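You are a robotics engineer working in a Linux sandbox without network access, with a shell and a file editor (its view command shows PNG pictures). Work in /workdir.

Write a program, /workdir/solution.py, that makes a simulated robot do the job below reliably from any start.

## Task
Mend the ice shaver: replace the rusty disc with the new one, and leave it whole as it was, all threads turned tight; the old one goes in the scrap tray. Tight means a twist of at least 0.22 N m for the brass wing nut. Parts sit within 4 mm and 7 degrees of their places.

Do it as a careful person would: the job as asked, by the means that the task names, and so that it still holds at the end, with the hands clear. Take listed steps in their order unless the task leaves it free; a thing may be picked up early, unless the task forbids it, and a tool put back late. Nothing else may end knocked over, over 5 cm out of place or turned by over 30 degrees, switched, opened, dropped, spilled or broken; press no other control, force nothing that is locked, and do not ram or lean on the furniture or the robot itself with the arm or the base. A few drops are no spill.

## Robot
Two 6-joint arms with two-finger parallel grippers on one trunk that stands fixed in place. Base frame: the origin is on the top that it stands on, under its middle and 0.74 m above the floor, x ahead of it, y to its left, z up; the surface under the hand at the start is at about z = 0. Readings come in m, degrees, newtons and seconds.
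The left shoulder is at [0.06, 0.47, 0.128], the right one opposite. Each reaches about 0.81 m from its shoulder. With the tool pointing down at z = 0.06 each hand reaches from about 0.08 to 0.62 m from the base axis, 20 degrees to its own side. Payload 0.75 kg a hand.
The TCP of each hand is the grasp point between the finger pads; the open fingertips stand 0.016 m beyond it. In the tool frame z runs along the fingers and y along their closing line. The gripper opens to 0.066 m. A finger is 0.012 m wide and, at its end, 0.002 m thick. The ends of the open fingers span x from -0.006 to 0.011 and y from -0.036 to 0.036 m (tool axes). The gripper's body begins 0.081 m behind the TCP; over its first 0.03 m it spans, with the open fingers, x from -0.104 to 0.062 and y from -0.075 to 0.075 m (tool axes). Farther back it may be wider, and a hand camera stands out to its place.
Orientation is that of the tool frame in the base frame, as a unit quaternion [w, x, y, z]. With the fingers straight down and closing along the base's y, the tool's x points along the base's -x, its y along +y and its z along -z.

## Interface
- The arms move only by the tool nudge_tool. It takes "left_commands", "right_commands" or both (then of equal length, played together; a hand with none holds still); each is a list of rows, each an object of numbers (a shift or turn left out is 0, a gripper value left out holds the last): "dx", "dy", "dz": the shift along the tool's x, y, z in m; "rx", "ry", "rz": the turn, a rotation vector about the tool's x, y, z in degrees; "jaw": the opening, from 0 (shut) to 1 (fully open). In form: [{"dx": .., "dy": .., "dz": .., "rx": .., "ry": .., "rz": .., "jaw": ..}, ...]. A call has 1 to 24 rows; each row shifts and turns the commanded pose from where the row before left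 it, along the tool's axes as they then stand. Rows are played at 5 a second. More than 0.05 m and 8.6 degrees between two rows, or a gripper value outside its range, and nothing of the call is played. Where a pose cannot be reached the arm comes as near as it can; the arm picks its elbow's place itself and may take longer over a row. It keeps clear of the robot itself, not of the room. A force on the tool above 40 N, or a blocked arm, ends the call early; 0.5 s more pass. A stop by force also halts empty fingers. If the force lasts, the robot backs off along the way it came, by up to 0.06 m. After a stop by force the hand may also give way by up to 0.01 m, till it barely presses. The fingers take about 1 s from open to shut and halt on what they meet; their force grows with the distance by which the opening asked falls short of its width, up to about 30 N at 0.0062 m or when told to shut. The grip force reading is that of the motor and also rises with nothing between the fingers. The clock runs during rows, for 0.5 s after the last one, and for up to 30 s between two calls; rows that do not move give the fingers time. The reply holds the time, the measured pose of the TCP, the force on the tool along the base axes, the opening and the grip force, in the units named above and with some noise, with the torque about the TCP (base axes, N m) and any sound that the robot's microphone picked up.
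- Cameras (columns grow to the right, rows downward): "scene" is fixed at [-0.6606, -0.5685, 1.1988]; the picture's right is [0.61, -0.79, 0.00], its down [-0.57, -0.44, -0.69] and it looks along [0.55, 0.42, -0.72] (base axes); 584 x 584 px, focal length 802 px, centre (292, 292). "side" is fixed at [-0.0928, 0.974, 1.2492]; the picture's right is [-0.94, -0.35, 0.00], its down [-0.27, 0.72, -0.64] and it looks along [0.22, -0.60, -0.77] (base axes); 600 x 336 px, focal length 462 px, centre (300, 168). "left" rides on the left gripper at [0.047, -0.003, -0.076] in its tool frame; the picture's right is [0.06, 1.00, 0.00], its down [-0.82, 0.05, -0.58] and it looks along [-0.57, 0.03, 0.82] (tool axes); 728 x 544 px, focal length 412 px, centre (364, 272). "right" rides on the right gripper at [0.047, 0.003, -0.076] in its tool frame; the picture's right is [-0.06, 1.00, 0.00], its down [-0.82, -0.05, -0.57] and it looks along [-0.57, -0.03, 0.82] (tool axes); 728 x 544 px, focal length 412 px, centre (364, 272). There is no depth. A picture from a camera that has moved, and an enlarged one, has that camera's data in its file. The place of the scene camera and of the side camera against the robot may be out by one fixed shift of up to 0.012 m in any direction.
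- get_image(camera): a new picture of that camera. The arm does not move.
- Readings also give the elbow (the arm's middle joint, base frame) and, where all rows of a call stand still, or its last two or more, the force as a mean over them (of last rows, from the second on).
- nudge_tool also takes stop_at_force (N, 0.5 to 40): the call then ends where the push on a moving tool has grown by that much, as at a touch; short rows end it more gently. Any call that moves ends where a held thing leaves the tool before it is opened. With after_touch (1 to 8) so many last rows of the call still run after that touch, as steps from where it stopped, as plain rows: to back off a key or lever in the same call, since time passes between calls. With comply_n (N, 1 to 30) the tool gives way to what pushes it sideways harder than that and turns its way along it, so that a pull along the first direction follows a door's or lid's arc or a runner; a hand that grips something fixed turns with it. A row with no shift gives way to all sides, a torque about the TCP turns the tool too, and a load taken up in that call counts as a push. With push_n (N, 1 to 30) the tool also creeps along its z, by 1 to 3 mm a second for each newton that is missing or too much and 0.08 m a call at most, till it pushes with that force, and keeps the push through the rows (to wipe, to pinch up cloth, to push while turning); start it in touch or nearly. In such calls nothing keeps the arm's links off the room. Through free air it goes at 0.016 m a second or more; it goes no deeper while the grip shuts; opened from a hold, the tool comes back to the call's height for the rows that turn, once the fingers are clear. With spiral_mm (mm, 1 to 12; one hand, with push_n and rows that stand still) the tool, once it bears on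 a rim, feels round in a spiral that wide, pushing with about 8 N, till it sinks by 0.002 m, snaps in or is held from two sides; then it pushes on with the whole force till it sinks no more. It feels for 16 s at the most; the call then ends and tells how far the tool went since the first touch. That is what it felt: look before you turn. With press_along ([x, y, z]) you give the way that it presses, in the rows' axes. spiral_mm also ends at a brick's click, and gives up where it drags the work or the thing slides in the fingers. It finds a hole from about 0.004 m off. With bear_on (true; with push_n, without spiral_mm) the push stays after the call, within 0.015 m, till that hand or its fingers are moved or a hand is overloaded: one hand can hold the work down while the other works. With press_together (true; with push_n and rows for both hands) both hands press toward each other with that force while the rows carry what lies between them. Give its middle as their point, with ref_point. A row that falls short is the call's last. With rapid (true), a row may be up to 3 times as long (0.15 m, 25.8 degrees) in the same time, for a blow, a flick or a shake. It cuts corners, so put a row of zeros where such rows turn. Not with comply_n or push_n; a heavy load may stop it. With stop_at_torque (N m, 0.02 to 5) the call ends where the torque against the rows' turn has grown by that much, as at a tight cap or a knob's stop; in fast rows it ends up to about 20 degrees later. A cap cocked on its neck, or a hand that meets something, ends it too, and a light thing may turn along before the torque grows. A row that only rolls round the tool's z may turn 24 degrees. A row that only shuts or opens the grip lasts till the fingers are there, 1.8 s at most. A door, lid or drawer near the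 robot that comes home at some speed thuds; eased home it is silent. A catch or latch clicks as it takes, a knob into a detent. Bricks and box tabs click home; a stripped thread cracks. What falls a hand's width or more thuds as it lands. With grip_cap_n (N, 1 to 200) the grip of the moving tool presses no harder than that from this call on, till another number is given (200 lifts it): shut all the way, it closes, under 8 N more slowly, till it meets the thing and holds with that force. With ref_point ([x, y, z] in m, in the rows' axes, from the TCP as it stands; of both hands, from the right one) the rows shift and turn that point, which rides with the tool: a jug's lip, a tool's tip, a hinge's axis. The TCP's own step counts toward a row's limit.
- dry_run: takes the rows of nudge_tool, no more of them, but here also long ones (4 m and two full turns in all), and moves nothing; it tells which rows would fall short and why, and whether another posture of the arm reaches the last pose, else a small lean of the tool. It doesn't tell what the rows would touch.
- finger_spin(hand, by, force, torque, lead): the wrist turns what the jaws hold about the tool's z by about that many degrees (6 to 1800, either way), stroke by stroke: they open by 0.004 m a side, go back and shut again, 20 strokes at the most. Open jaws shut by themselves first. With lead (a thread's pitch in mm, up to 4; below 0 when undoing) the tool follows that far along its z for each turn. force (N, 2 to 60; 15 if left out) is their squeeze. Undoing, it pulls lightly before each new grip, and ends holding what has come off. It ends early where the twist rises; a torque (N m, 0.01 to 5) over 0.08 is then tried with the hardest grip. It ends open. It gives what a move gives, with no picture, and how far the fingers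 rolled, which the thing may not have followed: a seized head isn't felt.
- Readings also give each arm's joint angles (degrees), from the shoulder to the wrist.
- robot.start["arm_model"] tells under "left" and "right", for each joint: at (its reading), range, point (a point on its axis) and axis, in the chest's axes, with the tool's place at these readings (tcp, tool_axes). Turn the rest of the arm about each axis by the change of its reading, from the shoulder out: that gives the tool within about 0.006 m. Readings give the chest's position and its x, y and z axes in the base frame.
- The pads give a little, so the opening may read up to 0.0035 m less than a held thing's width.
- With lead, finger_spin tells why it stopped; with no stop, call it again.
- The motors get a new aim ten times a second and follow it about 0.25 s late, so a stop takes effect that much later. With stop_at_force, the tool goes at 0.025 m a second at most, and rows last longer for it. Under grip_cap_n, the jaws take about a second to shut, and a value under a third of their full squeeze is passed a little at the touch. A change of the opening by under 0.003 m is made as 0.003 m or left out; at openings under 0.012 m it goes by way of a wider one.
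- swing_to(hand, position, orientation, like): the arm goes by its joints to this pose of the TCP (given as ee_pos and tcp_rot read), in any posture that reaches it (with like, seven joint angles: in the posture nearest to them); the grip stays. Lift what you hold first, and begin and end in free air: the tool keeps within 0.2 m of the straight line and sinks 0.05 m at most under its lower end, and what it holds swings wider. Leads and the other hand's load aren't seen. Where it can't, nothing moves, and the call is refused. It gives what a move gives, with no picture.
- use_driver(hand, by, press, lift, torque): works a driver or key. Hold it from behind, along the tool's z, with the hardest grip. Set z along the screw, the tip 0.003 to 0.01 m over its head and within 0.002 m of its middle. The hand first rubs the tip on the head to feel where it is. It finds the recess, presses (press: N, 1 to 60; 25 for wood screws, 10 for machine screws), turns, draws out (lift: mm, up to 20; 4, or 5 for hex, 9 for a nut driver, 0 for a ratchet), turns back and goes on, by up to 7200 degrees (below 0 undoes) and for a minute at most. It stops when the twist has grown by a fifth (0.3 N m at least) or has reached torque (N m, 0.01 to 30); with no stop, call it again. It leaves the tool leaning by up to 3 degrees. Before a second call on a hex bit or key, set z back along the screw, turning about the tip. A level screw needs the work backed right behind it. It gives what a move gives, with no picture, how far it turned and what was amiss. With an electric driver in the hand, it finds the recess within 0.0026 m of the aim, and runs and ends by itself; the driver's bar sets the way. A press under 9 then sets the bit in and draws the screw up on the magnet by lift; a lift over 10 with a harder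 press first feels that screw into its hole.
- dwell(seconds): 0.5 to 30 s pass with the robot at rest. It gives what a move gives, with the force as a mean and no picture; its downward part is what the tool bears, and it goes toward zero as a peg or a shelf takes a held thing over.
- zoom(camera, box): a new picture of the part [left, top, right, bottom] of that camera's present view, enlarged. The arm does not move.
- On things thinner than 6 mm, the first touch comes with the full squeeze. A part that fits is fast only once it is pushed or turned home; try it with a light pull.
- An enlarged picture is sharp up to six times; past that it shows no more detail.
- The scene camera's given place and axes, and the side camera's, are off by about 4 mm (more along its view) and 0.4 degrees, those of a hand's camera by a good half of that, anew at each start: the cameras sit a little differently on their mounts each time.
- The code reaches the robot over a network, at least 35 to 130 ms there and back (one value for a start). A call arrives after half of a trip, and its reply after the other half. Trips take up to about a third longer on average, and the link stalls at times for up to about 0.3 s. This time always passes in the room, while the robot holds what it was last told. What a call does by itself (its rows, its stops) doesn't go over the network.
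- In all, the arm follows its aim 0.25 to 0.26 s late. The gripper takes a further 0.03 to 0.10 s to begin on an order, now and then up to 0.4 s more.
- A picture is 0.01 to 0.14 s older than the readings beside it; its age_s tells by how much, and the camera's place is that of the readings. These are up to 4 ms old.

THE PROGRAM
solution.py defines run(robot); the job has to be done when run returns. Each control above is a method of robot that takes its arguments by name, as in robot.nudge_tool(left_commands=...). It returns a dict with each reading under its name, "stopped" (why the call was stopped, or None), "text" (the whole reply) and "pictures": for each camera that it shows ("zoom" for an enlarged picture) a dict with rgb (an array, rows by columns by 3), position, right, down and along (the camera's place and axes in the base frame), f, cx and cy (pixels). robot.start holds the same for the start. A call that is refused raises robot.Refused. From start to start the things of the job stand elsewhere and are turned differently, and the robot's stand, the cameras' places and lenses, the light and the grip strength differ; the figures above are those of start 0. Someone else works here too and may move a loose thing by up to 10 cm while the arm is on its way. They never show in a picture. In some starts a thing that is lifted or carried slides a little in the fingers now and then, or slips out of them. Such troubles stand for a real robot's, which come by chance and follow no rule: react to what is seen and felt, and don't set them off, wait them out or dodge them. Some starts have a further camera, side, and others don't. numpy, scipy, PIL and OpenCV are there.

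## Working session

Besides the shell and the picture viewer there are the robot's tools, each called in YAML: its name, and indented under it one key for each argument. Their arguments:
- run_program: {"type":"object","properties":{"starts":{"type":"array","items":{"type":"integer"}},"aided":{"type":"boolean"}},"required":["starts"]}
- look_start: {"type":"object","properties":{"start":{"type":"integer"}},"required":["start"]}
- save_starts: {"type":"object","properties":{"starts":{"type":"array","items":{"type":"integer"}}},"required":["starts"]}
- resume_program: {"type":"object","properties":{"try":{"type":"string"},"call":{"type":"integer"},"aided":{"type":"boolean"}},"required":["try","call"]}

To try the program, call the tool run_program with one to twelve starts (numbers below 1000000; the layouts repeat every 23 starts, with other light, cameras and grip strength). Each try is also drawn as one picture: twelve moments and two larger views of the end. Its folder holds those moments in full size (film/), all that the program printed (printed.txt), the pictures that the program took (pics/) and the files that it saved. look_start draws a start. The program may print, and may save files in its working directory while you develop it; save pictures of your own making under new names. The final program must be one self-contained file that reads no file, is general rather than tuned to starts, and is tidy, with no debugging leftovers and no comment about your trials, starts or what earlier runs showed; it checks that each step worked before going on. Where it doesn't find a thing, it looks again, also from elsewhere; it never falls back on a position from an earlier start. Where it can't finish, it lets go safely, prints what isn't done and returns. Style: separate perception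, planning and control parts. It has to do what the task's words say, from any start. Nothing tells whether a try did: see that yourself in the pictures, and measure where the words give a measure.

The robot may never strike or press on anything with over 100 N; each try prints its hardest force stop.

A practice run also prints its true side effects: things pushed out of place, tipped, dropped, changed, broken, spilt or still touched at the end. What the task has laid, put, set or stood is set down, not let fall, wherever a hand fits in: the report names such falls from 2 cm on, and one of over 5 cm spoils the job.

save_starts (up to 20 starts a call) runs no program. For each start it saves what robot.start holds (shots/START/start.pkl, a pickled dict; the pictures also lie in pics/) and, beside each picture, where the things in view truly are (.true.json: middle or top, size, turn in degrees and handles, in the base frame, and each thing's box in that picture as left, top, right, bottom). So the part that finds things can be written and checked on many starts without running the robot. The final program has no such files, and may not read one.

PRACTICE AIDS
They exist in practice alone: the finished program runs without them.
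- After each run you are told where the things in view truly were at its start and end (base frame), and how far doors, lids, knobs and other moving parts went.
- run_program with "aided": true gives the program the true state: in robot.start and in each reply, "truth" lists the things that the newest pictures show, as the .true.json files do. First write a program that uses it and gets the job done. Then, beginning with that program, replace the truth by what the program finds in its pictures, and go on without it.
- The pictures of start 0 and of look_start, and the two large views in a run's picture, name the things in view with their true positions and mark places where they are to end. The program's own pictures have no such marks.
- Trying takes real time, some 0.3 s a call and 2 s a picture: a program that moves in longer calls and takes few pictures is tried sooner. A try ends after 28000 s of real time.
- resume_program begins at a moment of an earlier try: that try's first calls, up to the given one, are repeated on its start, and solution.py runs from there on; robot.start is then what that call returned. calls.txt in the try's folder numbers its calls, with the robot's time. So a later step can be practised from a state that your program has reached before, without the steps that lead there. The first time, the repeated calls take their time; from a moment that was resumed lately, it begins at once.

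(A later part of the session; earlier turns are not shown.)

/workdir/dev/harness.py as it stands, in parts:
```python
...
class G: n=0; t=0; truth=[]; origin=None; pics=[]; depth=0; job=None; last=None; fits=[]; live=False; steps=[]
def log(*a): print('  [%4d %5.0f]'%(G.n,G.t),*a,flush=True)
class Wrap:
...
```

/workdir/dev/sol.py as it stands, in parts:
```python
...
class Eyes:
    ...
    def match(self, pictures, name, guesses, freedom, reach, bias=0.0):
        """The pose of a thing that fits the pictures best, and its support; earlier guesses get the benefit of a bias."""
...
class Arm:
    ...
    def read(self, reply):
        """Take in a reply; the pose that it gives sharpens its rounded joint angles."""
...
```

run_program:
  starts: [6,7,8,9,13,21,0,1]
  aided: true

```text
start 6: the program ran to its end; ended at 547 s after 407 calls; force stops 0; side effects: shave bridge is still touched; picture: runs/022_start6/film.png
truly, at the start (base frame, m): new disc middle [0.118, 0.289, 0.009], turned 125.0 degrees; ice drum middle [0.08, 0.1, 0.112], turned -90.0 degrees; press spindle middle [0.08, 0.1, 0.146], turned -90.0 degrees; cross bar middle [0.08, 0.1, 0.163], turned -90.0 degrees; hand wheel middle [0.08, 0.099, 0.206], turned -90.0 degrees; brass wing nut middle [0.08, 0.178, 0.174], turned -90.0 degrees; brass wing nut middle [0.08, 0.022, 0.173], turned -90.0 degrees; shave tray top [0.16, -0.27, 0.004], turned -90.0 degrees; shaver leaflet middle [0.34, 0.341, 0.133], turned -89.0 degrees; scrap tray middle [0.16, -0.27, 0.011], turned -90.0 degrees
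truly, at the end (base frame, m): new disc middle [0.118, 0.289, 0.009], turned 125.0 degrees; ice drum middle [0.08, 0.1, 0.112], turned -90.0 degrees; press spindle middle [0.08, 0.1, 0.146], turned -90.0 degrees; cross bar middle [-0.091, 0.27, 0.215], turned -56.0 degrees; hand wheel middle [-0.034, 0.239, 0.021], turned -78.0 degrees; brass wing nut middle [-0.099, 0.146, 0.012], turned -114.0 degrees; brass wing nut middle [0.201, 0.195, 0.012], turned -113.0 degrees; rusty disc middle [0.08, 0.1, 0.091], turned -90.0 degrees; shave tray top [0.16, -0.27, 0.004], turned -90.0 degrees; scrap tray middle [0.16, -0.27, 0.011], turned -90.0 degrees
r is not seen in the fingers
  [ 375   523] feel_to True (-119.0 227.6 121.1 h-31.4 t0.7) F[ -1.9  -0.6 -10.2] lagz [ 0.9  0.8  0.8  1.2] Fz [-11.5 -10.6  -9.9 -10.2] xy [ 1.5  1.3]
  [ 376   523] check_load l cross bar FAIL (-121.7 228.9 95.6 y58.5 t0.7) true(-124 230 41 y15 t38) err(2.3 -0.9 6.6 y43) grip (-0.0 -3.1 25.5 h-89.9 t0.1) | 0.23 0.28 0.32 0.28 0.33 /250 0.4s
    the cross bar is not seen in the fingers
  [ 381   528] feel_to True (-122.0 223.2 156.1 h-29.3 t1.7) F[ -0.6  -1.2 -10.1] lagz [-0.6  0.7  1.4  1.8] Fz [ -7.8  -9.1 -11.1 -10.1] xy [ 2.8  4.1]
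NOT DONE
  [ 382   528] check_load l cross bar FAIL (-124.2 225.3 130.6 y60.6 t1.6) true(-127 226 75 y18 t38) err(2.5 -1.0 6.7 y43) grip (-0.0 -3.1 25.5 h-89.9 t0.1) | 0.29 0.30 0.32 0.27 0.31 /226 0.4s
    the cross bar is not seen in the fingers
  [ 388   533] feel_to True (-125.9 217.4 189.7 h-28.0 t3.7) F[  0.1  -0.2 -10.1] lagz [ 0.3  0.5  0.5  2.3  2.1] Fz [ -8.9  -9.6  -9.3  -8.9 -10.1] xy [ 2.9  4.3]
  [ 389   533] check_load l cross bar FAIL (-127.6 220.2 164.2 y62.0 t3.6) true(-130 221 107 y20 t38) err(1.8 -1.5 6.3 y42) grip (-0.0 -3.1 25.5 h-89.9 t0.1) | 0.29 0.35 0.32 0.33 0.34 /281 0.4s
    the cross bar is not seen in the fingers
  [ 395   538] feel_to True (-132.3 208.1 223.6 h-26.1 t5.1) F[ 3.7  5.9 -9.5] lagz [ 0.6  1.0  1.1  1.2  0.7] Fz [ -9.0  -8.0 -10.0  -9.2  -9.5] xy [ 4.2  6.0]
  [ 396   538] check_load l cross bar FAIL (-133.7 211.3 198.2 y63.8 t5.1) true(-136 212 141 y23 t38) err(1.6 -1.6 6.2 y41) grip (-0.0 -3.1 25.5 h-89.9 t0.1) | 0.32 0.28 0.28 0.36 0.35 /269 0.4s
    the cross bar is not seen in the fingers
  [ 401   542] feel_to True (-141.7 195.1 254.6 h-24.1 t7.0) F[  2.3   4.8 -10.0] lagz [ 4.4  3.1  2.7  2.4] Fz [ -9.4  -9.6 -10.0 -10.0] xy [ 5.8  8.0]
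  [ 402   542] check_load l cross bar FAIL (-142.7 198.8 229.2 y65.8 t6.9) true(-145 199 171 y26 t38) err(1.4 -1.4 6.2 y40) grip (-0.0 -3.1 25.5 h-89.9 t0.1) | 0.29 0.26 0.30 0.37 0.39 /258 0.5s
    the cross bar is not seen in the fingers
  [ 404   545] feel_to False (-155.3 178.1 243.1 h-21.9 t10.4) F[  4.3   5.9 -10.3] lagz [ 9.8] Fz [-10.3] xy [ 7.8  9.6]
  [ 405   545] check_load l cross bar FAIL (-155.5 183.0 217.9 y68.0 t10.3) true(-159 183 159 y30 t37) err(2.1 -1.9 6.7 y38) grip (-0.0 -3.1 25.5 h-89.9 t0.1) | 0.35 0.36 0.29 0.36 0.36 /262 0.5s
    the cross bar is not seen in the fingers
  [ 407   547] feel_to False (-168.7 164.7 233.9 h-19.8 t12.9) F[ 4.8  6.6 -9.5] lagz [ 6.9] Fz [-9.5] xy [ 7.0  7.3]

start 7: the program ran to its end; ended at 1138 s after 728 calls; force stops 0; side effects: none; picture: runs/022_start7/film.png
truly, at the start (base frame, m): new disc middle [0.138, 0.299, 0.009], turned -24.0 degrees; ice drum middle [0.08, 0.1, 0.112], turned -90.0 degrees; press spindle middle [0.08, 0.1, 0.146], turned -90.0 degrees; cross bar middle [0.08, 0.1, 0.163], turned -90.0 degrees; hand wheel middle [0.08, 0.099, 0.206], turned -90.0 degrees; brass wing nut middle [0.08, 0.178, 0.174], turned -90.0 degrees; brass wing nut middle [0.08, 0.022, 0.173], turned -90.0 degrees; shave tray top [0.16, -0.27, 0.004], turned -90.0 degrees; shaver leaflet middle [0.333, 0.432, 0.133], turned -93.0 degrees; scrap tray middle [0.16, -0.27, 0.011], turned -90.0 degrees
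truly, at the end (base frame, m): new disc middle [0.138, 0.299, 0.009], turned -24.0 degrees; ice drum middle [0.453, 0.167, 0.026], turned 180.0 degrees; press spindle middle [0.152, 0.647, 0.054], turned -90.0 degrees; cross bar middle [0.344, 0.131, 0.013], turned -30.0 degrees; hand wheel middle [-0.04, 0.251, 0.021], turned -90.0 degrees; brass wing nut middle [0.188, 0.204, 0.012], turned -112.0 degrees; brass wing nut middle [0.224, 0.155, 0.012], turned -114.0 degrees; rusty disc middle [0.153, -0.269, 0.013], turned 89.0 degrees; shave tray top [0.16, -0.27, 0.004], turned -90.0 degrees; shaver leaflet middle [0.333, 0.432, 0.133], turned -93.0 degrees
46 0.45 0.41 0.35 /30 0.9s
  [ 710  1105] spot  rusty disc False (74.1 -1051.2 0.0 y-73.6 t0.0) true(73 -369 4 y179 t0) err(1.1 -682.2 -4.4 y-73) |  0.3s
  [ 711  1112] travel r (191.9 -644.3 335.1 h-20.0 t0.0) 1 calls miss [ 0.4  1.0 -1.8 -0.3  0.2  0.5] 0.1s
  [ 714  1112] spot  rusty disc False (74.1 -1051.2 0.0 y-73.6 t0.0) true(73 -369 4 y179 t0) err(1.1 -682.2 -4.4 y-73) |  0.2s
  [ 714  1112] spot  rusty disc False (74.1 -1051.2 0.0 y-73.6 t0.0) true(73 -369 4 y179 t0) err(1.1 -682.2 -4.4 y-73) | 0.40 0.48 0.48 0.56 0.40 0.44 0.36 0.45 0.47 0.52 0.56 0.53 0.31 /25 0.9s
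  [ 714  1112] spot  rusty disc False (74.1 -1051.2 0.0 y-73.6 t0.0) true(73 -369 4 y179 t0) err(1.1 -682.2 -4.4 y-73) |  0.3s
  [ 715  1119] travel r (191.9 -644.3 335.1 h40.0 t0.0) 1 calls miss [ 1.1 -0.2  0.3 -0.5  0.0 -0.3] 0.1s
  [ 718  1119] spot  rusty disc False (74.1 -1051.2 0.0 y-73.6 t0.0) true(73 -369 4 y179 t0) err(1.1 -682.2 -4.4 y-73) |  0.2s
  [ 718  1119] spot  rusty disc False (74.1 -1051.2 0.0 y-73.6 t0.0) true(73 -369 4 y179 t0) err(1.1 -682.2 -4.4 y-73) | 0.36 0.37 0.32 0.48 0.45 0.49 0.44 0.45 0.37 0.35 0.36 0.32 0.33 /38 1.0s
  [ 718  1119] spot  rusty disc False (74.1 -1051.2 0.0 y-73.6 t0.0) true(73 -369 4 y179 t0) err(1.1 -682.2 -4.4 y-73) |  0.3s
  [ 719  1127] travel r (78.2 -768.5 335.1 h-65.0 t0.0) 1 calls miss [-0.9  3.6 -0.5  0.0  0.4  0.0] 0.1s
  [ 722  1127] spot  rusty disc False (74.1 -1051.2 0.0 y-73.6 t0.0) true(73 -369 4 y179 t0) err(1.1 -682.2 -4.4 y-73) |  0.2s
  [ 722  1127] spot  rusty disc False (74.1 -1051.2 0.0 y-73.6 t0.0) true(73 -369 4 y179 t0) err(1.1 -682.2 -4.4 y-73) | 0.38 0.29 0.32 0.33 0.42 0.42 0.35 0.24 0.32 0.35 0.28 0.32 0.30 /31 0.9s
  [ 722  1127] spot  rusty disc False (74.1 -1051.2 0.0 y-73.6 t0.0) true(73 -369 4 y179 t0) err(1.1 -682.2 -4.4 y-73) |  0.2s
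  [ 723  1134] travel r (78.2 -768.5 335.1 h-5.0 t0.0) 1 calls miss [ 0.6 -3.9  2.4 -0.9 -0.3 -0.3] 0.1s
  [ 726  1134] spot  rusty disc False (74.1 -1051.2 0.0 y-73.6 t0.0) true(73 -369 4 y179 t0) err(1.1 -682.2 -4.4 y-73) | 0.21 0.13 0.17 0.21 0.25 0.19 0.25 0.24 0.26 0.20 0.22 0.21 0.26 0.19 0.19 /135 1.1s
  [ 726  1134] spot  rusty disc False (74.1 -1051.2 0.0 y-73.6 t0.0) true(73 -369 4 y179 t0) err(1.1 -682.2 -4.4 y-73) | 0.29 0.42 0.53 0.47 0.37 0.48 0.38 0.41 0.43 0.57 0.43 0.41 0.37 /22 0.9s
  [ 726  1134] spot  rusty disc False (74.1 -1051.2 0.0 y-73.6 t0.0) true(73 -369 4 y179 t0) err(1.1 -682.2 -4.4 y-73) |  0.3s
    the rusty disc is not to be found
NOT DONE

start 8: the program ran to its end; ended at 940 s after 720 calls; force stops 0; side effects: none; picture: runs/022_start8/film.png
truly, at the start (base frame, m): new disc middle [0.29, 0.147, 0.009], turned -37.0 degrees; ice drum middle [0.13, 0.05, 0.112], turned -90.0 degrees; press spindle middle [0.13, 0.05, 0.146], turned -90.0 degrees; cross bar middle [0.13, 0.05, 0.163], turned -90.0 degrees; hand wheel middle [0.13, 0.049, 0.206], turned -90.0 degrees; brass wing nut middle [0.13, 0.128, 0.174], turned -90.0 degrees; brass wing nut middle [0.13, -0.028, 0.173], turned -90.0 degrees; shave tray top [0.21, -0.32, 0.004], turned -90.0 degrees; scrap tray middle [0.21, -0.32, 0.011], turned -90.0 degrees; shaver leaflet middle [0.502, 0.358, 0.133], turned -96.0 degrees
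truly, at the end (base frame, m): new disc middle [0.13, 0.049, 0.091], turned -90.0 degrees; ice drum middle [0.323, 0.42, 0.026], turned -91.0 degrees; press spindle middle [0.241, 0.324, 0.054], turned -90.0 degrees; cross bar middle [0.002, 0.239, 0.013], turned -120.0 degrees; hand wheel middle [0.159, 0.229, 0.021], turned -60.0 degrees; brass wing nut middle [0.062, 0.229, 0.012], turned -114.0 degrees; brass wing nut middle [0.026, 0.167, 0.012], turned -112.0 degrees; rusty disc middle [0.205, -0.325, 0.013], turned -1.0 degrees; shave tray top [0.21, -0.32, 0.004], turned -90.0 degrees; scrap tray middle [0.21, -0.32, 0.011], turned -90.0 degrees
 0.2 -1.1 -0.3 -0.1 -0.0] 0.1s
  [ 685   909] measure l ice drum FAIL (-0.2 0.1 115.4 y0.1 t0.4) true(193 370 0 y-1 t0) err(-193.1 -370.1 115.3 y1) grip (48.6 -3.4 50.8 h-90.2 t0.3) dT [ 0.2 -0.1  0.1  0.1  0.1  0.0] dW [-0.1 -0.1  0.3] | 0.64 0.33 0.34 0.32 0.31 /481 1.5s
    the ice drum is not seen at the shaver
  [ 691   916] feel_to True (48.4 -3.4 203.0 h-90.4 t0.3) F[-0.9  3.4 -5.9] lagz [-0.9  0.2  0.9  0.6  1.3] Fz [-5.1 -5.6 -4.7 -4.7 -5.9] xy [-0.0  0.7]
  [ 693   918] travel l (48.6 -3.4 164.8 h-90.2 t0.3) 2 calls miss [ 0.6  0.7  0.4  0.3 -0.1  0.0] 0.1s
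  [ 695   918] measure l ice drum FAIL (-0.6 -0.8 113.6 y-0.0 t0.3) true(193 370 0 y-1 t0) err(-193.6 -370.7 113.5 y1) grip (48.6 -3.4 50.8 h-90.2 t0.3) dT [ 0.1  0.2 -0.1  0.0 -0.0 -0.0] dW [-0.0  0.2 -0.3] | 0.65 0.33 0.33 0.35 0.34 /480 1.5s
    the ice drum is not seen at the shaver
  [ 701   925] feel_to True (48.6 -4.1 201.6 h-90.4 t0.6) F[-0.6  2.1 -4.3] lagz [ 1.7  1.6  1.5  2.3  1.5] Fz [-5.1 -4.6 -4.9 -5.0 -4.3] xy [-0.2  0.1]
NOT DONE
  [ 702   925] check_load l ice drum FAIL (0.0 -0.8 150.8 y-0.3 t0.4) true(193 370 0 y-1 t0) err(-193.0 -370.7 150.7 y1) grip (48.6 -3.4 50.8 h-90.2 t0.3) | 0.24 0.26 0.26 0.24 0.27 /255 0.6s
    the ice drum is not seen in the fingers
  [ 708   931] feel_to True (49.5 -6.0 244.0 h-90.6 t1.3) F[-1.9  8.9 -5.4] lagz [ 0.6  0.5  1.2  1.7 -2.1] Fz [-4.6 -4.5 -5.1 -4.0 -5.4] xy [-0.6  1.0]
  [ 709   931] check_load l ice drum FAIL (1.1 -3.1 193.0 y-0.4 t1.0) true(193 370 0 y-1 t0) err(-192.0 -372.7 192.9 y1) grip (48.6 -3.4 50.8 h-90.2 t0.3) | 0.24 0.26 0.27 0.26 0.25 /234 0.5s
    the ice drum is not seen in the fingers
  [ 714   936] feel_to True (48.7 -6.6 283.1 h-90.7 t1.4) F[-2.8 12.1 -9.0] lagz [ 1.0  0.3  0.9  1.6] Fz [-5.8 -6.6 -7.5 -9.0] xy [ 0.6  0.7]
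  [ 715   936] check_load l ice drum FAIL (0.3 -3.8 232.1 y-0.5 t1.2) true(193 370 0 y-1 t0) err(-192.8 -373.3 232.0 y0) grip (48.6 -3.4 50.8 h-90.2 t0.3) | 0.19 0.17 0.20 0.18 0.19 /201 0.6s
    the ice drum is not seen in the fingers
  [ 717   937] check_load l ice drum FAIL (0.1 -3.6 232.5 y-0.8 t1.2) true(193 370 0 y-1 t0) err(-193.0 -373.1 232.4 y0) grip (48.6 -3.4 50.8 h-90.2 t0.3) | 0.17 0.19 0.16 0.19 0.20 /206 0.7s
    the ice drum is not seen in the fingers
  [ 719   939] check_load l ice drum FAIL (0.3 -3.7 232.4 y-0.8 t1.2) true(193 370 0 y-1 t0) err(-192.8 -373.2 232.3 y0) grip (48.6 -3.4 50.8 h-90.2 t0.3) | 0.19 0.21 0.20 0.22 0.21 /197 0.6s
    the ice drum is not seen in the fingers

start 9: the program ran to its end; ended at 772 s after 565 calls; force stops 0; side effects: none; picture: runs/022_start9/film.png
truly, at the start (base frame, m): new disc middle [0.042, 0.28, 0.009], turned -177.0 degrees; ice drum middle [0.13, 0.1, 0.112], turned -90.0 degrees; press spindle middle [0.13, 0.1, 0.146], turned -90.0 degrees; cross bar middle [0.13, 0.1, 0.163], turned -90.0 degrees; hand wheel middle [0.13, 0.099, 0.206], turned -90.0 degrees; brass wing nut middle [0.13, 0.178, 0.174], turned -90.0 degrees; brass wing nut middle [0.13, 0.022, 0.173], turned -90.0 degrees; rusty disc middle [0.13, 0.1, 0.091], turned -90.0 degrees; shave tray top [0.21, -0.27, 0.004], turned -90.0 degrees; shaver leaflet middle [0.368, 0.54, 0.133], turned -84.0 degrees; scrap tray middle [0.21, -0.27, 0.011], turned -90.0 degrees
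truly, at the end (base frame, m): new disc middle [0.042, 0.28, 0.009], turned -177.0 degrees; ice drum middle [0.169, 0.622, 0.026], turned -90.0 degrees; press spindle middle [0.218, 0.345, 0.054], turned -89.0 degrees; cross bar middle [0.373, 0.201, 0.013], turned -90.0 degrees; hand wheel middle [0.278, 0.178, 0.021], turned -90.0 degrees; brass wing nut middle [0.205, 0.261, 0.012], turned -114.0 degrees; brass wing nut middle [-0.011, 0.191, 0.012], turned -114.0 degrees; rusty disc middle [0.205, -0.268, 0.013], turned 90.0 degrees; shave tray top [0.21, -0.27, 0.004], turned -90.0 degrees; scrap tray middle [0.21, -0.27, 0.011], turned -90.0 degrees; shaver leaflet middle [0.368, 0.54, 0.133], turned -84.0 degrees
rusty disc False (82.1 -368.7 3.1 y-179.8 t1.2) true(75 -368 4 y-180 t0) err(7.0 -0.9 -1.3 y0) |  0.2s
  [ 522   719] spot  rusty disc False (82.1 -368.7 3.1 y-179.8 t1.2) true(75 -368 4 y-180 t0) err(7.0 -0.9 -1.3 y0) | 0.38 0.46 0.68 0.56 0.61 0.63 0.59 0.78 0.80 0.65 0.73 0.78 0.65 0.71 0.34 /11 1.4s
  [ 524   727] travel r (5.8 -363.7 333.4 h70.0 t0.0) 2 calls miss [ 2.4 -1.3 -1.0 -0.3 -0.0 -0.5] 0.2s
  [ 527   727] spot  rusty disc False (82.1 -368.7 3.1 y-179.8 t1.2) true(75 -368 4 y-180 t0) err(7.0 -0.9 -1.3 y0) |  0.2s
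  [ 527   727] spot  rusty disc False (82.1 -368.7 3.1 y-179.8 t1.2) true(75 -368 4 y-180 t0) err(7.0 -0.9 -1.3 y0) |  0.2s
  [ 527   727] spot  rusty disc True (-143.8 -1014.0 -0.3 y-26.3 t0.0) true(75 -368 4 y-180 t0) err(-218.8 -646.0 -4.7 y-26) | 0.65 0.72 0.54 0.49 0.54 0.53 0.47 0.48 0.56 0.58 0.43 0.65 0.56 0.53 /27 1.1s
    no room to grip the rusty disc
  [ 530   733] travel l (-6.1 159.6 329.0 h-70.0 t0.0) 1 calls miss [-1.8  0.8  0.4  0.1  0.2 -0.3] 0.1s
  [ 532   738] travel r (80.1 -421.8 161.7 h90.0 t0.0) 2 calls miss [-0.9 -0.1  2.0  0.2 -0.1 -0.1] 0.2s
  [ 533   738] locate r scrap tray True (80.5 -371.7 2.0 y0.2 t0.1) true(80 -370 0 y0 t0) err(0.5 -1.7 2.0 y0) | tray 0.75/231 0.2s
    no room to grip the rusty disc
  [ 541   746] feel_to True (80.0 -422.6 199.6 h90.1 t0.4) F[-3.0 -3.4 -4.7] lagz [-1.8 -1.2  0.3 -2.0  0.2] Fz [-4.6 -5.4 -5.2 -4.6 -4.7] xy [ 0.8  0.5]
  [ 542   748] travel l (-6.1 159.6 329.0 h-70.0 t0.0) 1 calls miss [-0.2 -0.5  0.9 -0.0  0.0 -0.2] 0.1s
  [ 544   751] travel r (80.5 -421.7 162.0 h90.0 t0.0) 2 calls miss [-0.5 -0.8  0.6 -0.0  0.1 -0.0] 0.1s
  [ 545   751] locate r scrap tray True (80.1 -371.8 2.1 y0.2 t0.2) true(80 -370 0 y0 t0) err(0.1 -1.8 2.1 y0) | tray 0.77/231 0.2s
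    no room to grip the rusty disc
  [ 553   759] feel_to True (80.3 -419.5 200.4 h89.6 t0.4) F[-1.6 -0.4 -5.7] lagz [-0.9 -1.2 -0.9  0.5  0.6] Fz [-4.4 -5.6 -4.2 -5.0 -5.7] xy [ 0.6 -0.9]
  [ 554   760] travel l (-6.1 159.6 329.0 h-70.0 t0.0) 1 calls miss [-0.3  1.1  0.8 -0.1  0.1  0.1] 0.1s
  [ 556   763] travel r (80.1 -421.8 162.1 h90.0 t0.0) 2 calls miss [-0.3  0.2 -0.1  0.1 -0.3  0.0] 0.1s
  [ 557   763] locate r scrap tray True (80.4 -371.6 1.8 y0.1 t0.2) true(80 -370 0 y0 t0) err(0.5 -1.6 1.8 y0) | tray 0.75/228 0.2s
    no room to grip the rusty disc
  [ 565   772] feel_to True (79.4 -421.0 200.5 h89.9 t0.2) F[ 1.0  0.7 -4.3] lagz [-0.9 -1.5  0.4  0.8  1.3] Fz [-4.7 -4.5 -5.1 -5.4 -4.3] xy [ 0.5 -0.4]
NOT DONE

start 13: the program ran to its end; ended at 1376 s after 1105 calls; force stops 0; side effects: none; picture: runs/022_start13/film.png
truly, at the start (base frame, m): new disc middle [0.286, 0.085, 0.009], turned 26.0 degrees; ice drum middle [0.13, 0.1, 0.112], turned -90.0 degrees; press spindle middle [0.13, 0.1, 0.146], turned -90.0 degrees; cross bar middle [0.13, 0.1, 0.163], turned -90.0 degrees; hand wheel middle [0.13, 0.099, 0.206], turned -90.0 degrees; brass wing nut middle [0.13, 0.178, 0.174], turned -90.0 degrees; brass wing nut middle [0.13, 0.022, 0.173], turned -90.0 degrees; rusty disc middle [0.13, 0.1, 0.091], turned -90.0 degrees; shave tray top [0.21, -0.27, 0.004], turned -90.0 degrees; shaver leaflet middle [0.465, 0.435, 0.133], turned -84.0 degrees; scrap tray middle [0.21, -0.27, 0.011], turned -90.0 degrees
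truly, at the end (base frame, m): new disc middle [0.131, 0.099, 0.091], turned 90.0 degrees; ice drum middle [0.13, 0.099, 0.112], turned -90.0 degrees; press spindle middle [0.13, 0.1, 0.146], turned -90.0 degrees; cross bar middle [0.13, 0.099, 0.163], turned -90.0 degrees; hand wheel middle [0.131, 0.099, 0.206], turned -90.0 degrees; brass wing nut middle [0.13, 0.178, 0.174], turned -35.0 degrees; brass wing nut middle [0.13, 0.022, 0.174], turned -43.0 degrees; rusty disc middle [0.212, -0.267, 0.013], turned 90.0 degrees; shave tray top [0.21, -0.27, 0.004], turned -90.0 degrees; scrap tray middle [0.21, -0.27, 0.011], turned -90.0 degrees; shaver leaflet middle [0.465, 0.435, 0.133], turned -84.0 degrees
/291 disc 0.69/13 lnut 0.75/55 rnut 0.86/86 0.8s
  [1073  1350] settle 3 [-0.3 -0.2  0.0  0.2  0.1 -0.0]
  [1075  1350] measure l hand wheel  (-0.7 -0.2 204.0 y2.5 t0.2) true(0 0 203 y3 t0) err(-0.7 -0.1 -0.7 y-0) grip (0.0 -2.4 28.4 h-89.7 t0.3) dT [ 0.0 -0.1  0.1 -0.0 -0.0  0.0] dW [ 0.0 -0.0  0.1] | frame 0.86/338 wheel 0.83/651 bar 0.85/227 spind 0.85/100 drum 0.97/285 disc 0.60/13 lnut 0.78/44 rnut 0.83/76 0.8s
  [1081  1356] feel_to True (0.0 -2.1 222.2 h-87.4 t0.4) F[ 1.1 -5.2  1.7] lagz [-0.2  0.4 -0.8 -1.1 -1.7  0.2] Fz [ 4.0  3.5  1.1  4.2  4.0  1.7] xy [-0.9 -0.4]
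  [1084  1357] measure l hand wheel  (-0.1 0.4 193.8 y2.3 t0.2) true(0 0 193 y2 t0) err(-0.1 0.3 -0.9 y0) grip (0.0 -2.4 28.4 h-89.7 t0.3) dT [ 0.2 -0.1 -0.0 -0.0 -0.0 -0.0] dW [-0.1 -0.0  0.1] | frame 0.86/336 wheel 0.85/664 bar 0.86/221 spind 0.86/94 drum 0.98/281 disc 0.65/12 lnut 0.56/14 rnut 0.84/65 0.8s
  [1085  1359] settle 1 [-0.1 -0.3  0.1 -0.2  0.1 -0.3]
  [1087  1359] measure l hand wheel  (0.1 0.4 193.9 y0.3 t0.1) true(0 0 193 y0 t0) err(0.0 0.4 -0.9 y0) grip (0.0 -2.4 28.4 h-89.7 t0.3) dT [-0.1  0.0 -0.0 -0.0  0.0  0.0] dW [ 0.1  0.0  0.1] | frame 0.85/335 wheel 0.84/658 bar 0.87/223 spind 0.88/88 drum 0.98/280 disc 0.65/12 lnut 0.63/14 rnut 0.90/63 0.8s
  [1094  1366] feel_to False (0.3 -3.4 213.8 h-90.0 t0.2) F[ 0.7 -5.1 15.4] lagz [-1.8 -1.3 -1.9  0.7 -0.9 -2.8 -4.6] Fz [  3.3   3.3   3.4   4.3   6.6   8.7  15.4] xy [-0.3  1.0]
  [1097  1366] measure l hand wheel  (0.8 -1.0 185.6 y-0.5 t0.6) true(1 -1 184 y-1 t1) err(-0.1 0.2 -1.1 y1) grip (0.0 -2.4 28.3 h-89.7 t0.2) dT [ 0.2  0.3  0.1 -0.1 -0.1 -0.0] dW [-0.1  0.0 -0.0] | frame 0.85/334 wheel 0.82/667 bar 0.87/184 spind 0.96/91 drum 0.97/274 disc 0.65/12 lnut 0.00/0 rnut 0.88/74 0.8s
  [1101  1371] measure l hand wheel  (-0.4 0.0 185.3 y0.1 t2.1) true(1 -1 182 y0 t2) err(-0.9 0.5 -1.5 y0) dT [-0.3 -0.2  0.2  0.1  0.1 -0.0] dW [ 0.0 -0.0 -0.2] | frame 0.85/348 wheel 0.86/673 bar 0.89/167 spind 0.92/71 drum 0.97/286 disc 0.62/12 lnut 0.47/4 rnut 0.89/86 0.8s
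== 18 check the shaver (call 1101, 1203 s real)
  [1103  1376] travel l (30.0 130.0 310.0 h-80.0 t0.0) 2 calls miss [ 0.4 -0.7 -3.4  0.9  0.3  0.3] 0.1s
  [1105  1376] measure l hand wheel  (-0.1 -0.1 185.3 y0.2 t2.2) true(1 -1 182 y0 t2) err(-0.7 0.3 -1.4 y0) dT [-0.3 -0.0  0.6  0.2  0.0 -0.2] dW [ 0.0 -0.2 -0.1] | frame 0.85/590 wheel 0.83/390 bar 0.86/158 spind 0.88/40 drum 0.97/277 disc 0.67/18 lnut 0.76/61 rnut 0.86/79 0.8s
DONE (call 1105, 1207 s real, cpu 87)

start 21: the program ran to its end; ended at 1484 s after 1190 calls; force stops 0; side effects: none; picture: runs/022_start21/film.png
truly, at the start (base frame, m): new disc middle [0.0, 0.301, 0.009], turned 101.0 degrees; ice drum middle [0.08, 0.1, 0.112], turned -90.0 degrees; press spindle middle [0.08, 0.1, 0.146], turned -90.0 degrees; cross bar middle [0.08, 0.1, 0.163], turned -90.0 degrees; hand wheel middle [0.08, 0.099, 0.206], turned -90.0 degrees; brass wing nut middle [0.08, 0.178, 0.174], turned -90.0 degrees; brass wing nut middle [0.08, 0.022, 0.173], turned -90.0 degrees; shave tray top [0.16, -0.27, 0.004], turned -90.0 degrees; shaver leaflet middle [0.372, 0.431, 0.133], turned -109.0 degrees; scrap tray middle [0.16, -0.27, 0.011], turned -90.0 degrees
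truly, at the end (base frame, m): new disc middle [0.081, 0.1, 0.091], turned 90.0 degrees; ice drum middle [0.08, 0.1, 0.112], turned -90.0 degrees; press spindle middle [0.081, 0.1, 0.146], turned -91.0 degrees; cross bar middle [0.081, 0.101, 0.163], turned -90.0 degrees; hand wheel middle [0.081, 0.099, 0.206], turned -91.0 degrees; brass wing nut middle [0.08, 0.178, 0.174], turned 113.0 degrees; brass wing nut middle [0.08, 0.022, 0.174], turned 125.0 degrees; rusty disc middle [0.161, -0.268, 0.013], turned 90.0 degrees; shave tray top [0.16, -0.27, 0.004], turned -90.0 degrees; scrap tray middle [0.16, -0.27, 0.011], turned -90.0 degrees; shaver leaflet middle [0.372, 0.431, 0.133], turned -109.0 degrees
  [1156  1458] settle 9 [ 0.4 -0.2  0.5 -0.2  0.3 -0.2]
  [1158  1458] measure l hand wheel  (-0.1 0.4 203.1 y-0.2 t0.3) true(0 0 202 y0 t0) err(-0.2 0.4 -0.6 y-0) grip (0.1 -2.0 28.0 h-90.1 t0.6) dT [ 0.0 -0.3 -0.4  0.0  0.0  0.0] dW [ 0.1 -0.2  0.3] | frame 0.87/340 wheel 0.87/658 bar 0.86/229 spind 0.89/96 drum 0.98/283 disc 0.59/12 lnut 0.96/33 rnut 0.92/72 0.8s
  [1163  1463] feel_to True (1.0 -1.4 220.3 h-90.5 t0.5) F[-0.4 -8.0  3.5] lagz [ 1.1  0.4  0.2  0.8  1.7] Fz [ 3.7  4.0  2.9  3.3  3.5] xy [-0.8 -0.2]
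  [1166  1464] measure l hand wheel  (0.9 0.8 192.7 y-0.4 t0.2) true(1 1 192 y0 t0) err(-0.1 -0.2 -1.1 y-0) grip (0.1 -2.0 27.9 h-90.1 t0.7) dT [-0.0  0.2  0.3  0.0 -0.0 -0.0] dW [-0.2  0.2 -0.2] | frame 0.87/338 wheel 0.88/682 bar 0.91/220 spind 0.97/87 drum 0.97/276 disc 0.76/12 lnut 0.85/11 rnut 0.93/67 0.8s
  [1168  1466] settle 2 [-0.1  0.2 -0.1 -0.1  0.1  0.2]
  [1170  1466] measure l hand wheel  (0.2 -0.4 194.1 y-0.2 t0.1) true(0 -1 194 y0 t0) err(0.2 0.6 -1.6 y-0) grip (0.1 -2.0 27.9 h-90.1 t0.6) dT [ 0.1 -0.1  0.0 -0.0 -0.0  0.0] dW [-0.1  0.1 -0.2] | frame 0.87/340 wheel 0.87/679 bar 0.90/225 spind 0.97/87 drum 0.98/277 disc 0.63/13 lnut 0.98/12 rnut 0.92/66 0.8s
  [1172  1469] settle 2 [-0.2 -0.1 -0.2 -0.1  0.1  0.2]
  [1179  1474] feel_to False (0.4 -1.9 213.2 h-90.1 t0.3) F[ 0.4 -0.4 16.2] lagz [ 1.7 -0.0  0.5  1.3 -0.5 -2.4 -4.4] Fz [  2.3   1.5   3.1   3.1   6.8   9.7  16.2] xy [-0.3 -0.2]
  [1182  1475] measure l hand wheel  (0.3 0.2 185.3 y-0.0 t0.6) true(1 0 184 y0 t0) err(-0.8 0.3 -1.5 y-0) grip (0.1 -2.0 27.9 h-90.1 t0.6) dT [-0.3  0.2  0.0 -0.1 -0.1 -0.1] dW [ 0.1 -0.0  0.1] | frame 0.88/339 wheel 0.88/684 bar 0.95/185 spind 0.97/92 drum 0.98/272 disc 0.66/12 lnut 0.00/0 rnut 0.93/70 0.7s
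  [1186  1479] measure l hand wheel  (0.3 0.4 185.1 y-0.6 t1.7) true(1 -1 183 y-1 t2) err(-0.5 0.9 -1.7 y0) dT [ 0.4 -0.0 -0.2  0.0 -0.0 -0.0] dW [-0.0  0.0 -0.2] | frame 0.86/348 wheel 0.90/677 bar 0.94/180 spind 0.98/72 drum 0.99/283 disc 0.82/12 lnut 1.00/1 rnut 0.93/81 0.8s
== 18 check the shaver (call 1186, 1279 s real)
  [1188  1484] travel l (30.0 130.0 310.0 h-80.0 t0.0) 2 calls miss [ 1.5 -1.8 -2.9  1.0  0.3 -0.1] 0.1s
  [1190  1484] measure l hand wheel  (0.4 0.1 185.1 y-0.6 t1.7) true(1 -1 183 y-1 t2) err(-0.4 0.5 -1.6 y0) dT [-0.6 -0.3  0.6  0.1 -0.0 -0.1] dW [ 0.0 -0.1  0.0] | frame 0.87/597 wheel 0.87/418 bar 0.92/168 spind 0.97/40 drum 0.97/275 disc 0.81/20 lnut 0.74/51 rnut 0.91/75 0.6s
DONE (call 1190, 1283 s real, cpu 95)

start 0: the program ran to its end; ended at 1405 s after 1138 calls; force stops 0; side effects: none; picture: runs/022_start0/film.png
truly, at the start (base frame, m): new disc middle [0.211, 0.272, 0.009], turned 90.0 degrees; ice drum middle [0.13, 0.1, 0.112], turned -90.0 degrees; press spindle middle [0.13, 0.1, 0.146], turned -90.0 degrees; cross bar middle [0.13, 0.1, 0.163], turned -90.0 degrees; hand wheel middle [0.13, 0.099, 0.206], turned -90.0 degrees; brass wing nut middle [0.13, 0.178, 0.174], turned -90.0 degrees; brass wing nut middle [0.13, 0.022, 0.173], turned -90.0 degrees; shave tray top [0.21, -0.27, 0.004], turned -90.0 degrees; shaver leaflet middle [0.462, 0.383, 0.133], turned -106.0 degrees; scrap tray middle [0.21, -0.27, 0.011], turned -90.0 degrees
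truly, at the end (base frame, m): new disc middle [0.13, 0.099, 0.091], turned 90.0 degrees; ice drum middle [0.13, 0.101, 0.112], turned -141.0 degrees; press spindle middle [0.13, 0.1, 0.146], turned -90.0 degrees; cross bar middle [0.13, 0.099, 0.163], turned -90.0 degrees; hand wheel middle [0.131, 0.099, 0.206], turned -90.0 degrees; brass wing nut middle [0.13, 0.178, 0.174], turned -43.0 degrees; brass wing nut middle [0.13, 0.022, 0.174], turned 121.0 degrees; rusty disc middle [0.211, -0.268, 0.013], turned 90.0 degrees; shave tray top [0.21, -0.27, 0.004], turned -90.0 degrees; scrap tray middle [0.21, -0.27, 0.011], turned -90.0 degrees; shaver leaflet middle [0.462, 0.383, 0.133], turned -106.0 degrees
-0.0 -0.0  0.1]
  [1105  1378] measure l hand wheel  (0.6 0.6 203.4 y-3.7 t0.1) true(1 0 203 y-4 t0) err(-0.4 0.5 -1.4 y0) grip (0.0 -2.4 31.6 h-89.9 t2.8) dT [-0.0  0.1  0.1  0.0 -0.1 -0.0] dW [ 0.0 -0.1  0.0] | frame 0.87/338 wheel 0.83/633 bar 0.87/226 spind 0.93/97 drum 0.98/284 disc 0.71/9 lnut 0.88/35 rnut 0.80/78 0.8s
  [1107  1380] settle 2 [-0.2 -0.3  0.0 -0.2 -0.1  0.2]
  [1112  1384] feel_to True (0.2 -1.9 225.9 h-93.3 t2.7) F[ 0.7 -6.2  3.6] lagz [-0.9 -0.4 -0.2  0.1 -0.3] Fz [ 4.3  3.5  4.2  3.8  3.6] xy [ 0.0 -0.4]
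  [1115  1385] measure l hand wheel  (0.2 0.8 194.2 y-3.5 t0.2) true(1 0 193 y-3 t0) err(-0.8 0.8 -1.5 y-0) grip (0.0 -2.4 31.6 h-89.9 t2.8) dT [-0.0  0.1  0.0  0.0  0.1 -0.0] dW [ 0.1  0.1  0.1] | frame 0.86/336 wheel 0.84/646 bar 0.89/221 spind 0.88/92 drum 0.98/280 disc 0.62/9 lnut 0.74/13 rnut 0.83/78 0.8s
  [1117  1388] settle 2 [-0.4  0.1 -1.0 -0.0 -0.0  0.4]
  [1119  1388] measure l hand wheel  (0.6 -0.2 194.8 y-0.3 t0.0) true(1 -1 194 y0 t0) err(-0.4 0.8 -0.9 y-0) grip (0.0 -2.4 31.6 h-89.9 t2.8) dT [ 0.1 -0.1 -0.1 -0.1 -0.0  0.1] dW [-0.0 -0.1  0.0] | frame 0.87/336 wheel 0.84/647 bar 0.88/224 spind 0.90/88 drum 0.98/279 disc 0.71/9 lnut 0.76/14 rnut 0.80/70 0.8s
  [1120  1389] settle 1 [-0.3 -0.2 -0.0 -0.0  0.0  0.2]
  [1127  1395] feel_to False (0.3 -3.3 217.3 h-89.8 t3.6) F[ 0.8 -2.6 15.1] lagz [-0.2  1.0  1.6  0.2 -1.1 -2.9 -4.8] Fz [ 1.3  3.8  4.3 -3.4  8.3 13.9 15.1] xy [-0.3  0.9]
  [1130  1396] measure l hand wheel  (0.6 -0.8 185.5 y0.1 t0.5) true(1 -1 184 y0 t1) err(-0.5 0.0 -1.3 y0) grip (0.0 -2.1 31.6 h-89.9 t4.1) dT [-0.0  0.3 -0.4  0.0  0.1 -0.0] dW [-0.0  0.1  0.2] | frame 0.87/336 wheel 0.82/659 bar 0.88/186 spind 0.94/90 drum 0.98/273 disc 0.60/9 lnut 0.50/2 rnut 0.86/73 0.7s
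  [1134  1400] measure l hand wheel  (0.1 0.4 185.2 y0.1 t2.2) true(1 -1 182 y0 t2) err(-0.4 0.9 -1.6 y0) dT [-0.1 -0.5  0.5  0.1 -0.0 -0.0] dW [-0.1  0.0 -0.1] | frame 0.88/347 wheel 0.89/666 bar 0.90/164 spind 0.92/71 drum 0.98/284 disc 0.51/9 lnut 1.00/3 rnut 0.89/84 0.7s
== 18 check the shaver (call 1134, 1222 s real)
  [1136  1404] travel l (30.0 130.0 310.0 h-80.0 t0.0) 2 calls miss [ 0.9 -1.2 -5.2  0.7  0.2 -0.1] 0.1s
  [1138  1404] measure l hand wheel  (0.2 0.3 185.3 y0.2 t2.2) true(1 -1 182 y0 t2) err(-0.3 0.7 -1.5 y0) dT [-0.1  0.2  0.4  0.2  0.0 -0.1] dW [ 0.1 -0.1  0.1] | frame 0.86/593 wheel 0.83/407 bar 0.90/165 spind 0.91/42 drum 0.98/269 disc 0.79/13 lnut 0.84/59 rnut 0.87/77 0.7s
DONE (call 1138, 1226 s real, cpu 85)

start 1: the program ran to its end; ended at 1444 s after 1214 calls; force stops 0; side effects: none; picture: runs/022_start1/film.png
truly, at the start (base frame, m): new disc middle [0.118, 0.315, 0.009], turned 71.0 degrees; ice drum middle [0.13, 0.1, 0.112], turned -90.0 degrees; press spindle middle [0.13, 0.1, 0.146], turned -90.0 degrees; cross bar middle [0.13, 0.1, 0.163], turned -90.0 degrees; hand wheel middle [0.13, 0.099, 0.206], turned -90.0 degrees; brass wing nut middle [0.13, 0.178, 0.174], turned -90.0 degrees; brass wing nut middle [0.13, 0.022, 0.173], turned -90.0 degrees; shave tray top [0.21, -0.27, 0.004], turned -90.0 degrees; shaver leaflet middle [0.423, 0.432, 0.133], turned -102.0 degrees; scrap tray middle [0.21, -0.27, 0.011], turned -90.0 degrees
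truly, at the end (base frame, m): new disc middle [0.129, 0.101, 0.091], turned 91.0 degrees; ice drum middle [0.13, 0.1, 0.112], turned -90.0 degrees; press spindle middle [0.13, 0.101, 0.146], turned -90.0 degrees; cross bar middle [0.13, 0.1, 0.163], turned -90.0 degrees; hand wheel middle [0.131, 0.1, 0.206], turned -90.0 degrees; brass wing nut middle [0.13, 0.178, 0.174], turned -46.0 degrees; brass wing nut middle [0.13, 0.022, 0.174], turned -42.0 degrees; rusty disc middle [0.212, -0.267, 0.013], turned 90.0 degrees; shave tray top [0.21, -0.27, 0.004], turned -90.0 degrees; scrap tray middle [0.21, -0.27, 0.011], turned -90.0 degrees; shaver leaflet middle [0.423, 0.432, 0.133], turned -102.0 degrees
1412] settle 3 [-0.5  0.1  0.2 -0.3 -0.0 -0.1]
  [1174  1412] measure l hand wheel  (-0.4 1.8 203.7 y-1.5 t0.3) true(0 1 203 y-2 t0) err(-0.4 0.7 -1.0 y0) grip (-0.1 -2.8 28.5 h-90.2 t0.3) dT [-0.1 -0.0 -0.2 -0.0  0.0 -0.0] dW [-0.0  0.0  0.1] | frame 0.90/341 wheel 0.86/663 bar 0.91/223 spind 0.94/107 drum 0.99/288 disc 0.64/8 lnut 0.98/35 rnut 0.95/73 0.7s
  [1184  1421] settle 10 [-0.1 -0.2 -1.4 -0.1 -0.0  0.3]
  [1190  1425] feel_to True (-0.6 -0.6 222.0 h-91.6 t0.3) F[ 1.8 -8.1  4.4] lagz [ 1.7  0.1  0.8  1.6 -0.2  0.4] Fz [ 4.5 -0.8  3.6  4.3 -0.1  4.4] xy [-0.3 -0.4]
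  [1193  1426] measure l hand wheel  (-0.7 1.7 193.4 y-1.5 t0.1) true(0 2 193 y-2 t0) err(-0.6 -0.3 -1.3 y0) grip (-0.0 -2.8 28.5 h-90.2 t0.2) dT [ 0.0 -0.5 -0.1  0.1  0.0 -0.0] dW [ 0.1  0.0  0.0] | frame 0.90/337 wheel 0.87/668 bar 0.91/221 spind 0.97/94 drum 0.99/281 disc 0.62/9 lnut 1.00/12 rnut 0.95/79 0.8s
  [1194  1428] settle 1 [-0.3  0.4  0.1  0.0  0.0  0.2]
  [1196  1428] measure l hand wheel  (0.2 -0.0 194.1 y-0.2 t0.0) true(1 0 194 y0 t0) err(-0.8 -0.0 -1.7 y-0) grip (-0.1 -2.8 28.5 h-90.2 t0.3) dT [-0.2  0.4  0.2 -0.0  0.0 -0.0] dW [-0.1  0.1 -0.0] | frame 0.90/336 wheel 0.87/676 bar 0.89/223 spind 0.96/88 drum 0.99/281 disc 0.64/8 lnut 1.00/13 rnut 0.95/74 0.8s
  [1203  1434] feel_to False (0.5 -3.8 214.2 h-90.0 t0.8) F[ 0.8 -5.8 16.4] lagz [ 0.6  0.3 -0.1  0.4 -0.9 -2.9 -4.8] Fz [  3.1   3.9   4.7   3.6   9.4  13.1  16.4] xy [-0.5  1.0]
  [1206  1435] measure l hand wheel  (0.1 -0.9 185.5 y0.1 t0.1) true(0 -1 185 y0 t0) err(0.1 0.2 -1.3 y0) grip (-0.1 -2.7 28.4 h-90.2 t0.8) dT [-0.0  0.2 -0.3 -0.1 -0.0 -0.0] dW [ 0.0  0.0  0.1] | frame 0.89/335 wheel 0.86/677 bar 0.91/187 spind 0.89/95 drum 0.99/275 disc 0.82/8 lnut 1.00/2 rnut 0.96/81 0.8s
  [1210  1439] measure l hand wheel  (-0.3 1.0 185.0 y0.1 t2.3) true(1 0 182 y0 t2) err(-0.8 0.4 -1.7 y0) dT [ 0.1 -0.1  0.1  0.0 -0.1  0.0] dW [-0.0 -0.1 -0.1] | frame 0.89/350 wheel 0.87/683 bar 0.94/165 spind 0.92/77 drum 0.99/289 disc 0.67/9 lnut 1.00/3 rnut 0.97/88 0.7s
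== 18 check the shaver (call 1210, 1276 s real)
  [1212  1444] travel l (30.0 130.0 310.0 h-80.0 t0.0) 2 calls miss [-0.6 -1.7 -4.6  0.8  0.2  0.5] 0.1s
  [1214  1444] measure l hand wheel  (-0.3 0.9 185.1 y0.3 t2.3) true(1 0 182 y0 t2) err(-0.8 0.3 -1.7 y0) dT [-0.2 -0.1  0.6  0.1  0.0 -0.1] dW [ 0.0 -0.1  0.0] | frame 0.89/588 wheel 0.84/414 bar 0.92/169 spind 0.98/44 drum 0.98/274 disc 0.67/15 lnut 0.71/61 rnut 0.95/80 0.7s
DONE (call 1214, 1280 s real, cpu 95)
```

```bash
cd /workdir; python3 - <<'E'
def sub(f,a,b):
    s=open(f).read(); assert s.count(a)==1,(f,a,s.count(a)); open(f,'w').write(s.replace(a,b))
sub('dev/harness.py',"def log(*a): print('  [%4d %5.0f]'%(G.n,G.t),*a,flush=True)","""import builtins
def both(*a,**k):
    if G.live:
        with open('log.txt','a') as f: builtins.print(*a,file=f)
    if not G.live or not str(a[0]).startswith(('  [','==')): builtins.print('%d:'%G.n,*a,flush=True)
print=sol.print=both
def log(*a): print('  [%4d %5.0f]'%(G.n,G.t),*a)""")
E
cat > lg <<'E'
#!/bin/bash
# lg RUN FROM TO [width]
d=$(ls -d /workdir/runs/$1* | head -1); f=$d/log.txt; [ -f $f ] || f=$d/printed.txt
awk -v a=$2 -v b=$3 '{ if (match($0,/^  \[ *[0-9]+/)) n=substr($0,4,RLENGTH-3)+0; if (n>=a && n<=b) print }' $f | cut -c1-${4:-250}
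E
chmod +x lg; for s in 6 7 8 9 13 21 0 1; do echo "--- $s"; grep -n "^    \|STOPPED\|TEXT" runs/022_start$s/printed.txt | cut -c1-200 | head -8; done; ./lg 022_start6 335 362
```

```text
--- 6
187:    the cross bar did not touch down where it should
195:    the cross bar did not touch down where it should
203:    the cross bar did not touch down where it should
209:    the cross bar is not seen in the fingers
212:    the cross bar is not seen in the fingers
216:    the cross bar is not seen in the fingers
219:    the cross bar is not seen in the fingers
222:    the cross bar is not seen in the fingers
--- 7
254:    the rusty disc is not where it was
299:    the rusty disc is not to be found
342:    the rusty disc is not to be found
384:    the rusty disc is not to be found
425:    the rusty disc is not to be found
--- 8
306:  [ 654   877] STOPPED stopped in row 6 (left hand): the held thing left the tool; the commanded pose is now the measured one | time_s: 876.8 / left_ee_pos: [0.3751, 0.4157, 0.1025] / left_tcp_rot
307:    stopped in row 6 (left hand): the held thing left the tool; the commanded pose is now the measured one
311:    the ice drum is not seen at the shaver
315:    the ice drum is not seen at the shaver
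319:    the ice drum is not seen at the shaver
323:    the ice drum is not seen at the shaver
327:    the ice drum is not seen in the fingers
330:    the ice drum is not seen in the fingers
--- 9
254:    the rusty disc is not where it was
268:    no room to grip the rusty disc
272:    no room to grip the rusty disc
277:    no room to grip the rusty disc
282:    no room to grip the rusty disc
--- 13
358:    the left wing nut lay askew in the fingers
--- 21
451:    the right wing nut lay askew in the fingers
--- 0
282:    the ice drum is not where it was
--- 1
278:    the ice drum is not where it was
364:    the left wing nut lay askew in the fingers
467:    the right wing nut lay askew in the fingers
  [ 337   480] feel_to True (-118.4 240.2 75.2 h149.5 t0.7) F[ -0.2  -1.4 -11.9] lagz [-7.1 -4.0 -6.4 -7.2 -6.4] Fz [-11.8 -11.9 -11.7 -10.0 -11.9] xy [ 0.1  0.5]
  [ 338   480] check_load l cross bar  (-115.6 238.9 55.6 y-120.8 t0.9) true(-116 239 56 y-121 t1) err(0.3 -0.3 -0.3 y0) grip (-0.0 -3.1 19.6 h-89.8 t0.2) | bar 0.92/336 0.2s
  [ 338   480] parking (-119.1 237.6 -2.1 y-120.2 t0.0) 0.1s
  [ 340   482] travel l (-121.8 239.2 67.5 h150.0 t0.2) 2 calls miss [-1.0 -0.4 -3.0 -0.2 -0.0  0.6] 0.1s
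  [ 341   482] check_load l cross bar  (-118.2 238.0 50.9 y-120.8 t0.2) true(-118 238 51 y-121 t0) err(-0.2 -0.0 -0.0 y0) grip (-0.0 -3.1 19.5 h-89.8 t0.2) | bar 0.92/336 0.2s
  [ 343   485] settle 1 [-0.4 -0.3 -0.7 -0.1 -0.1 -0.2]
  [ 345   486] feel_to False (-121.3 239.7 25.7 h150.1 t0.2) F[-0.5  0.2  0.4] lagz [-2.0 -4.2] Fz [ 2.1  0.4] xy [-0.5 -0.5]
    the cross bar did not touch down where it should
  [ 351   491] feel_to True (-120.0 240.9 74.3 h150.2 t0.7) F[ -1.0  -2.0 -11.3] lagz [-7.3 -5.6 -7.9 -3.8 -4.8] Fz [-11.5 -11.3 -11.8  -8.6 -11.3] xy [ 0.7  1.3]
  [ 352   491] check_load l cross bar  (-117.2 239.6 54.7 y-120.1 t0.9) true(-117 240 55 y-120 t1) err(-0.3 -0.5 -0.3 y-0) grip (-0.0 -3.1 19.6 h-89.8 t0.2) | bar 0.92/336 0.2s
  [ 352   491] parking (-119.1 237.6 -2.1 y-120.2 t0.0) 0.1s
  [ 354   494] travel l (-121.7 239.2 67.5 h150.0 t0.2) 2 calls miss [ 0.5 -0.1 -1.4 -0.1 -0.1 -0.2] 0.1s
  [ 355   494] check_load l cross bar  (-119.6 237.8 49.3 y-120.0 t0.2) true(-120 238 49 y-120 t0) err(0.4 -0.2 0.4 y-0) grip (-0.0 -3.1 19.5 h-89.8 t0.2) | bar 0.92/336 0.2s
  [ 357   496] settle 1 [-1.0 -0.2 -0.4 -0.2  0.0 -0.1]
  [ 359   498] feel_to False (-120.5 239.8 25.4 h150.1 t0.1) F[ 0.4 -0.7  1.5] lagz [-2.0 -4.1] Fz [ 1.6  1.5] xy [-1.3 -0.6]
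    the cross bar did not touch down where it should
```

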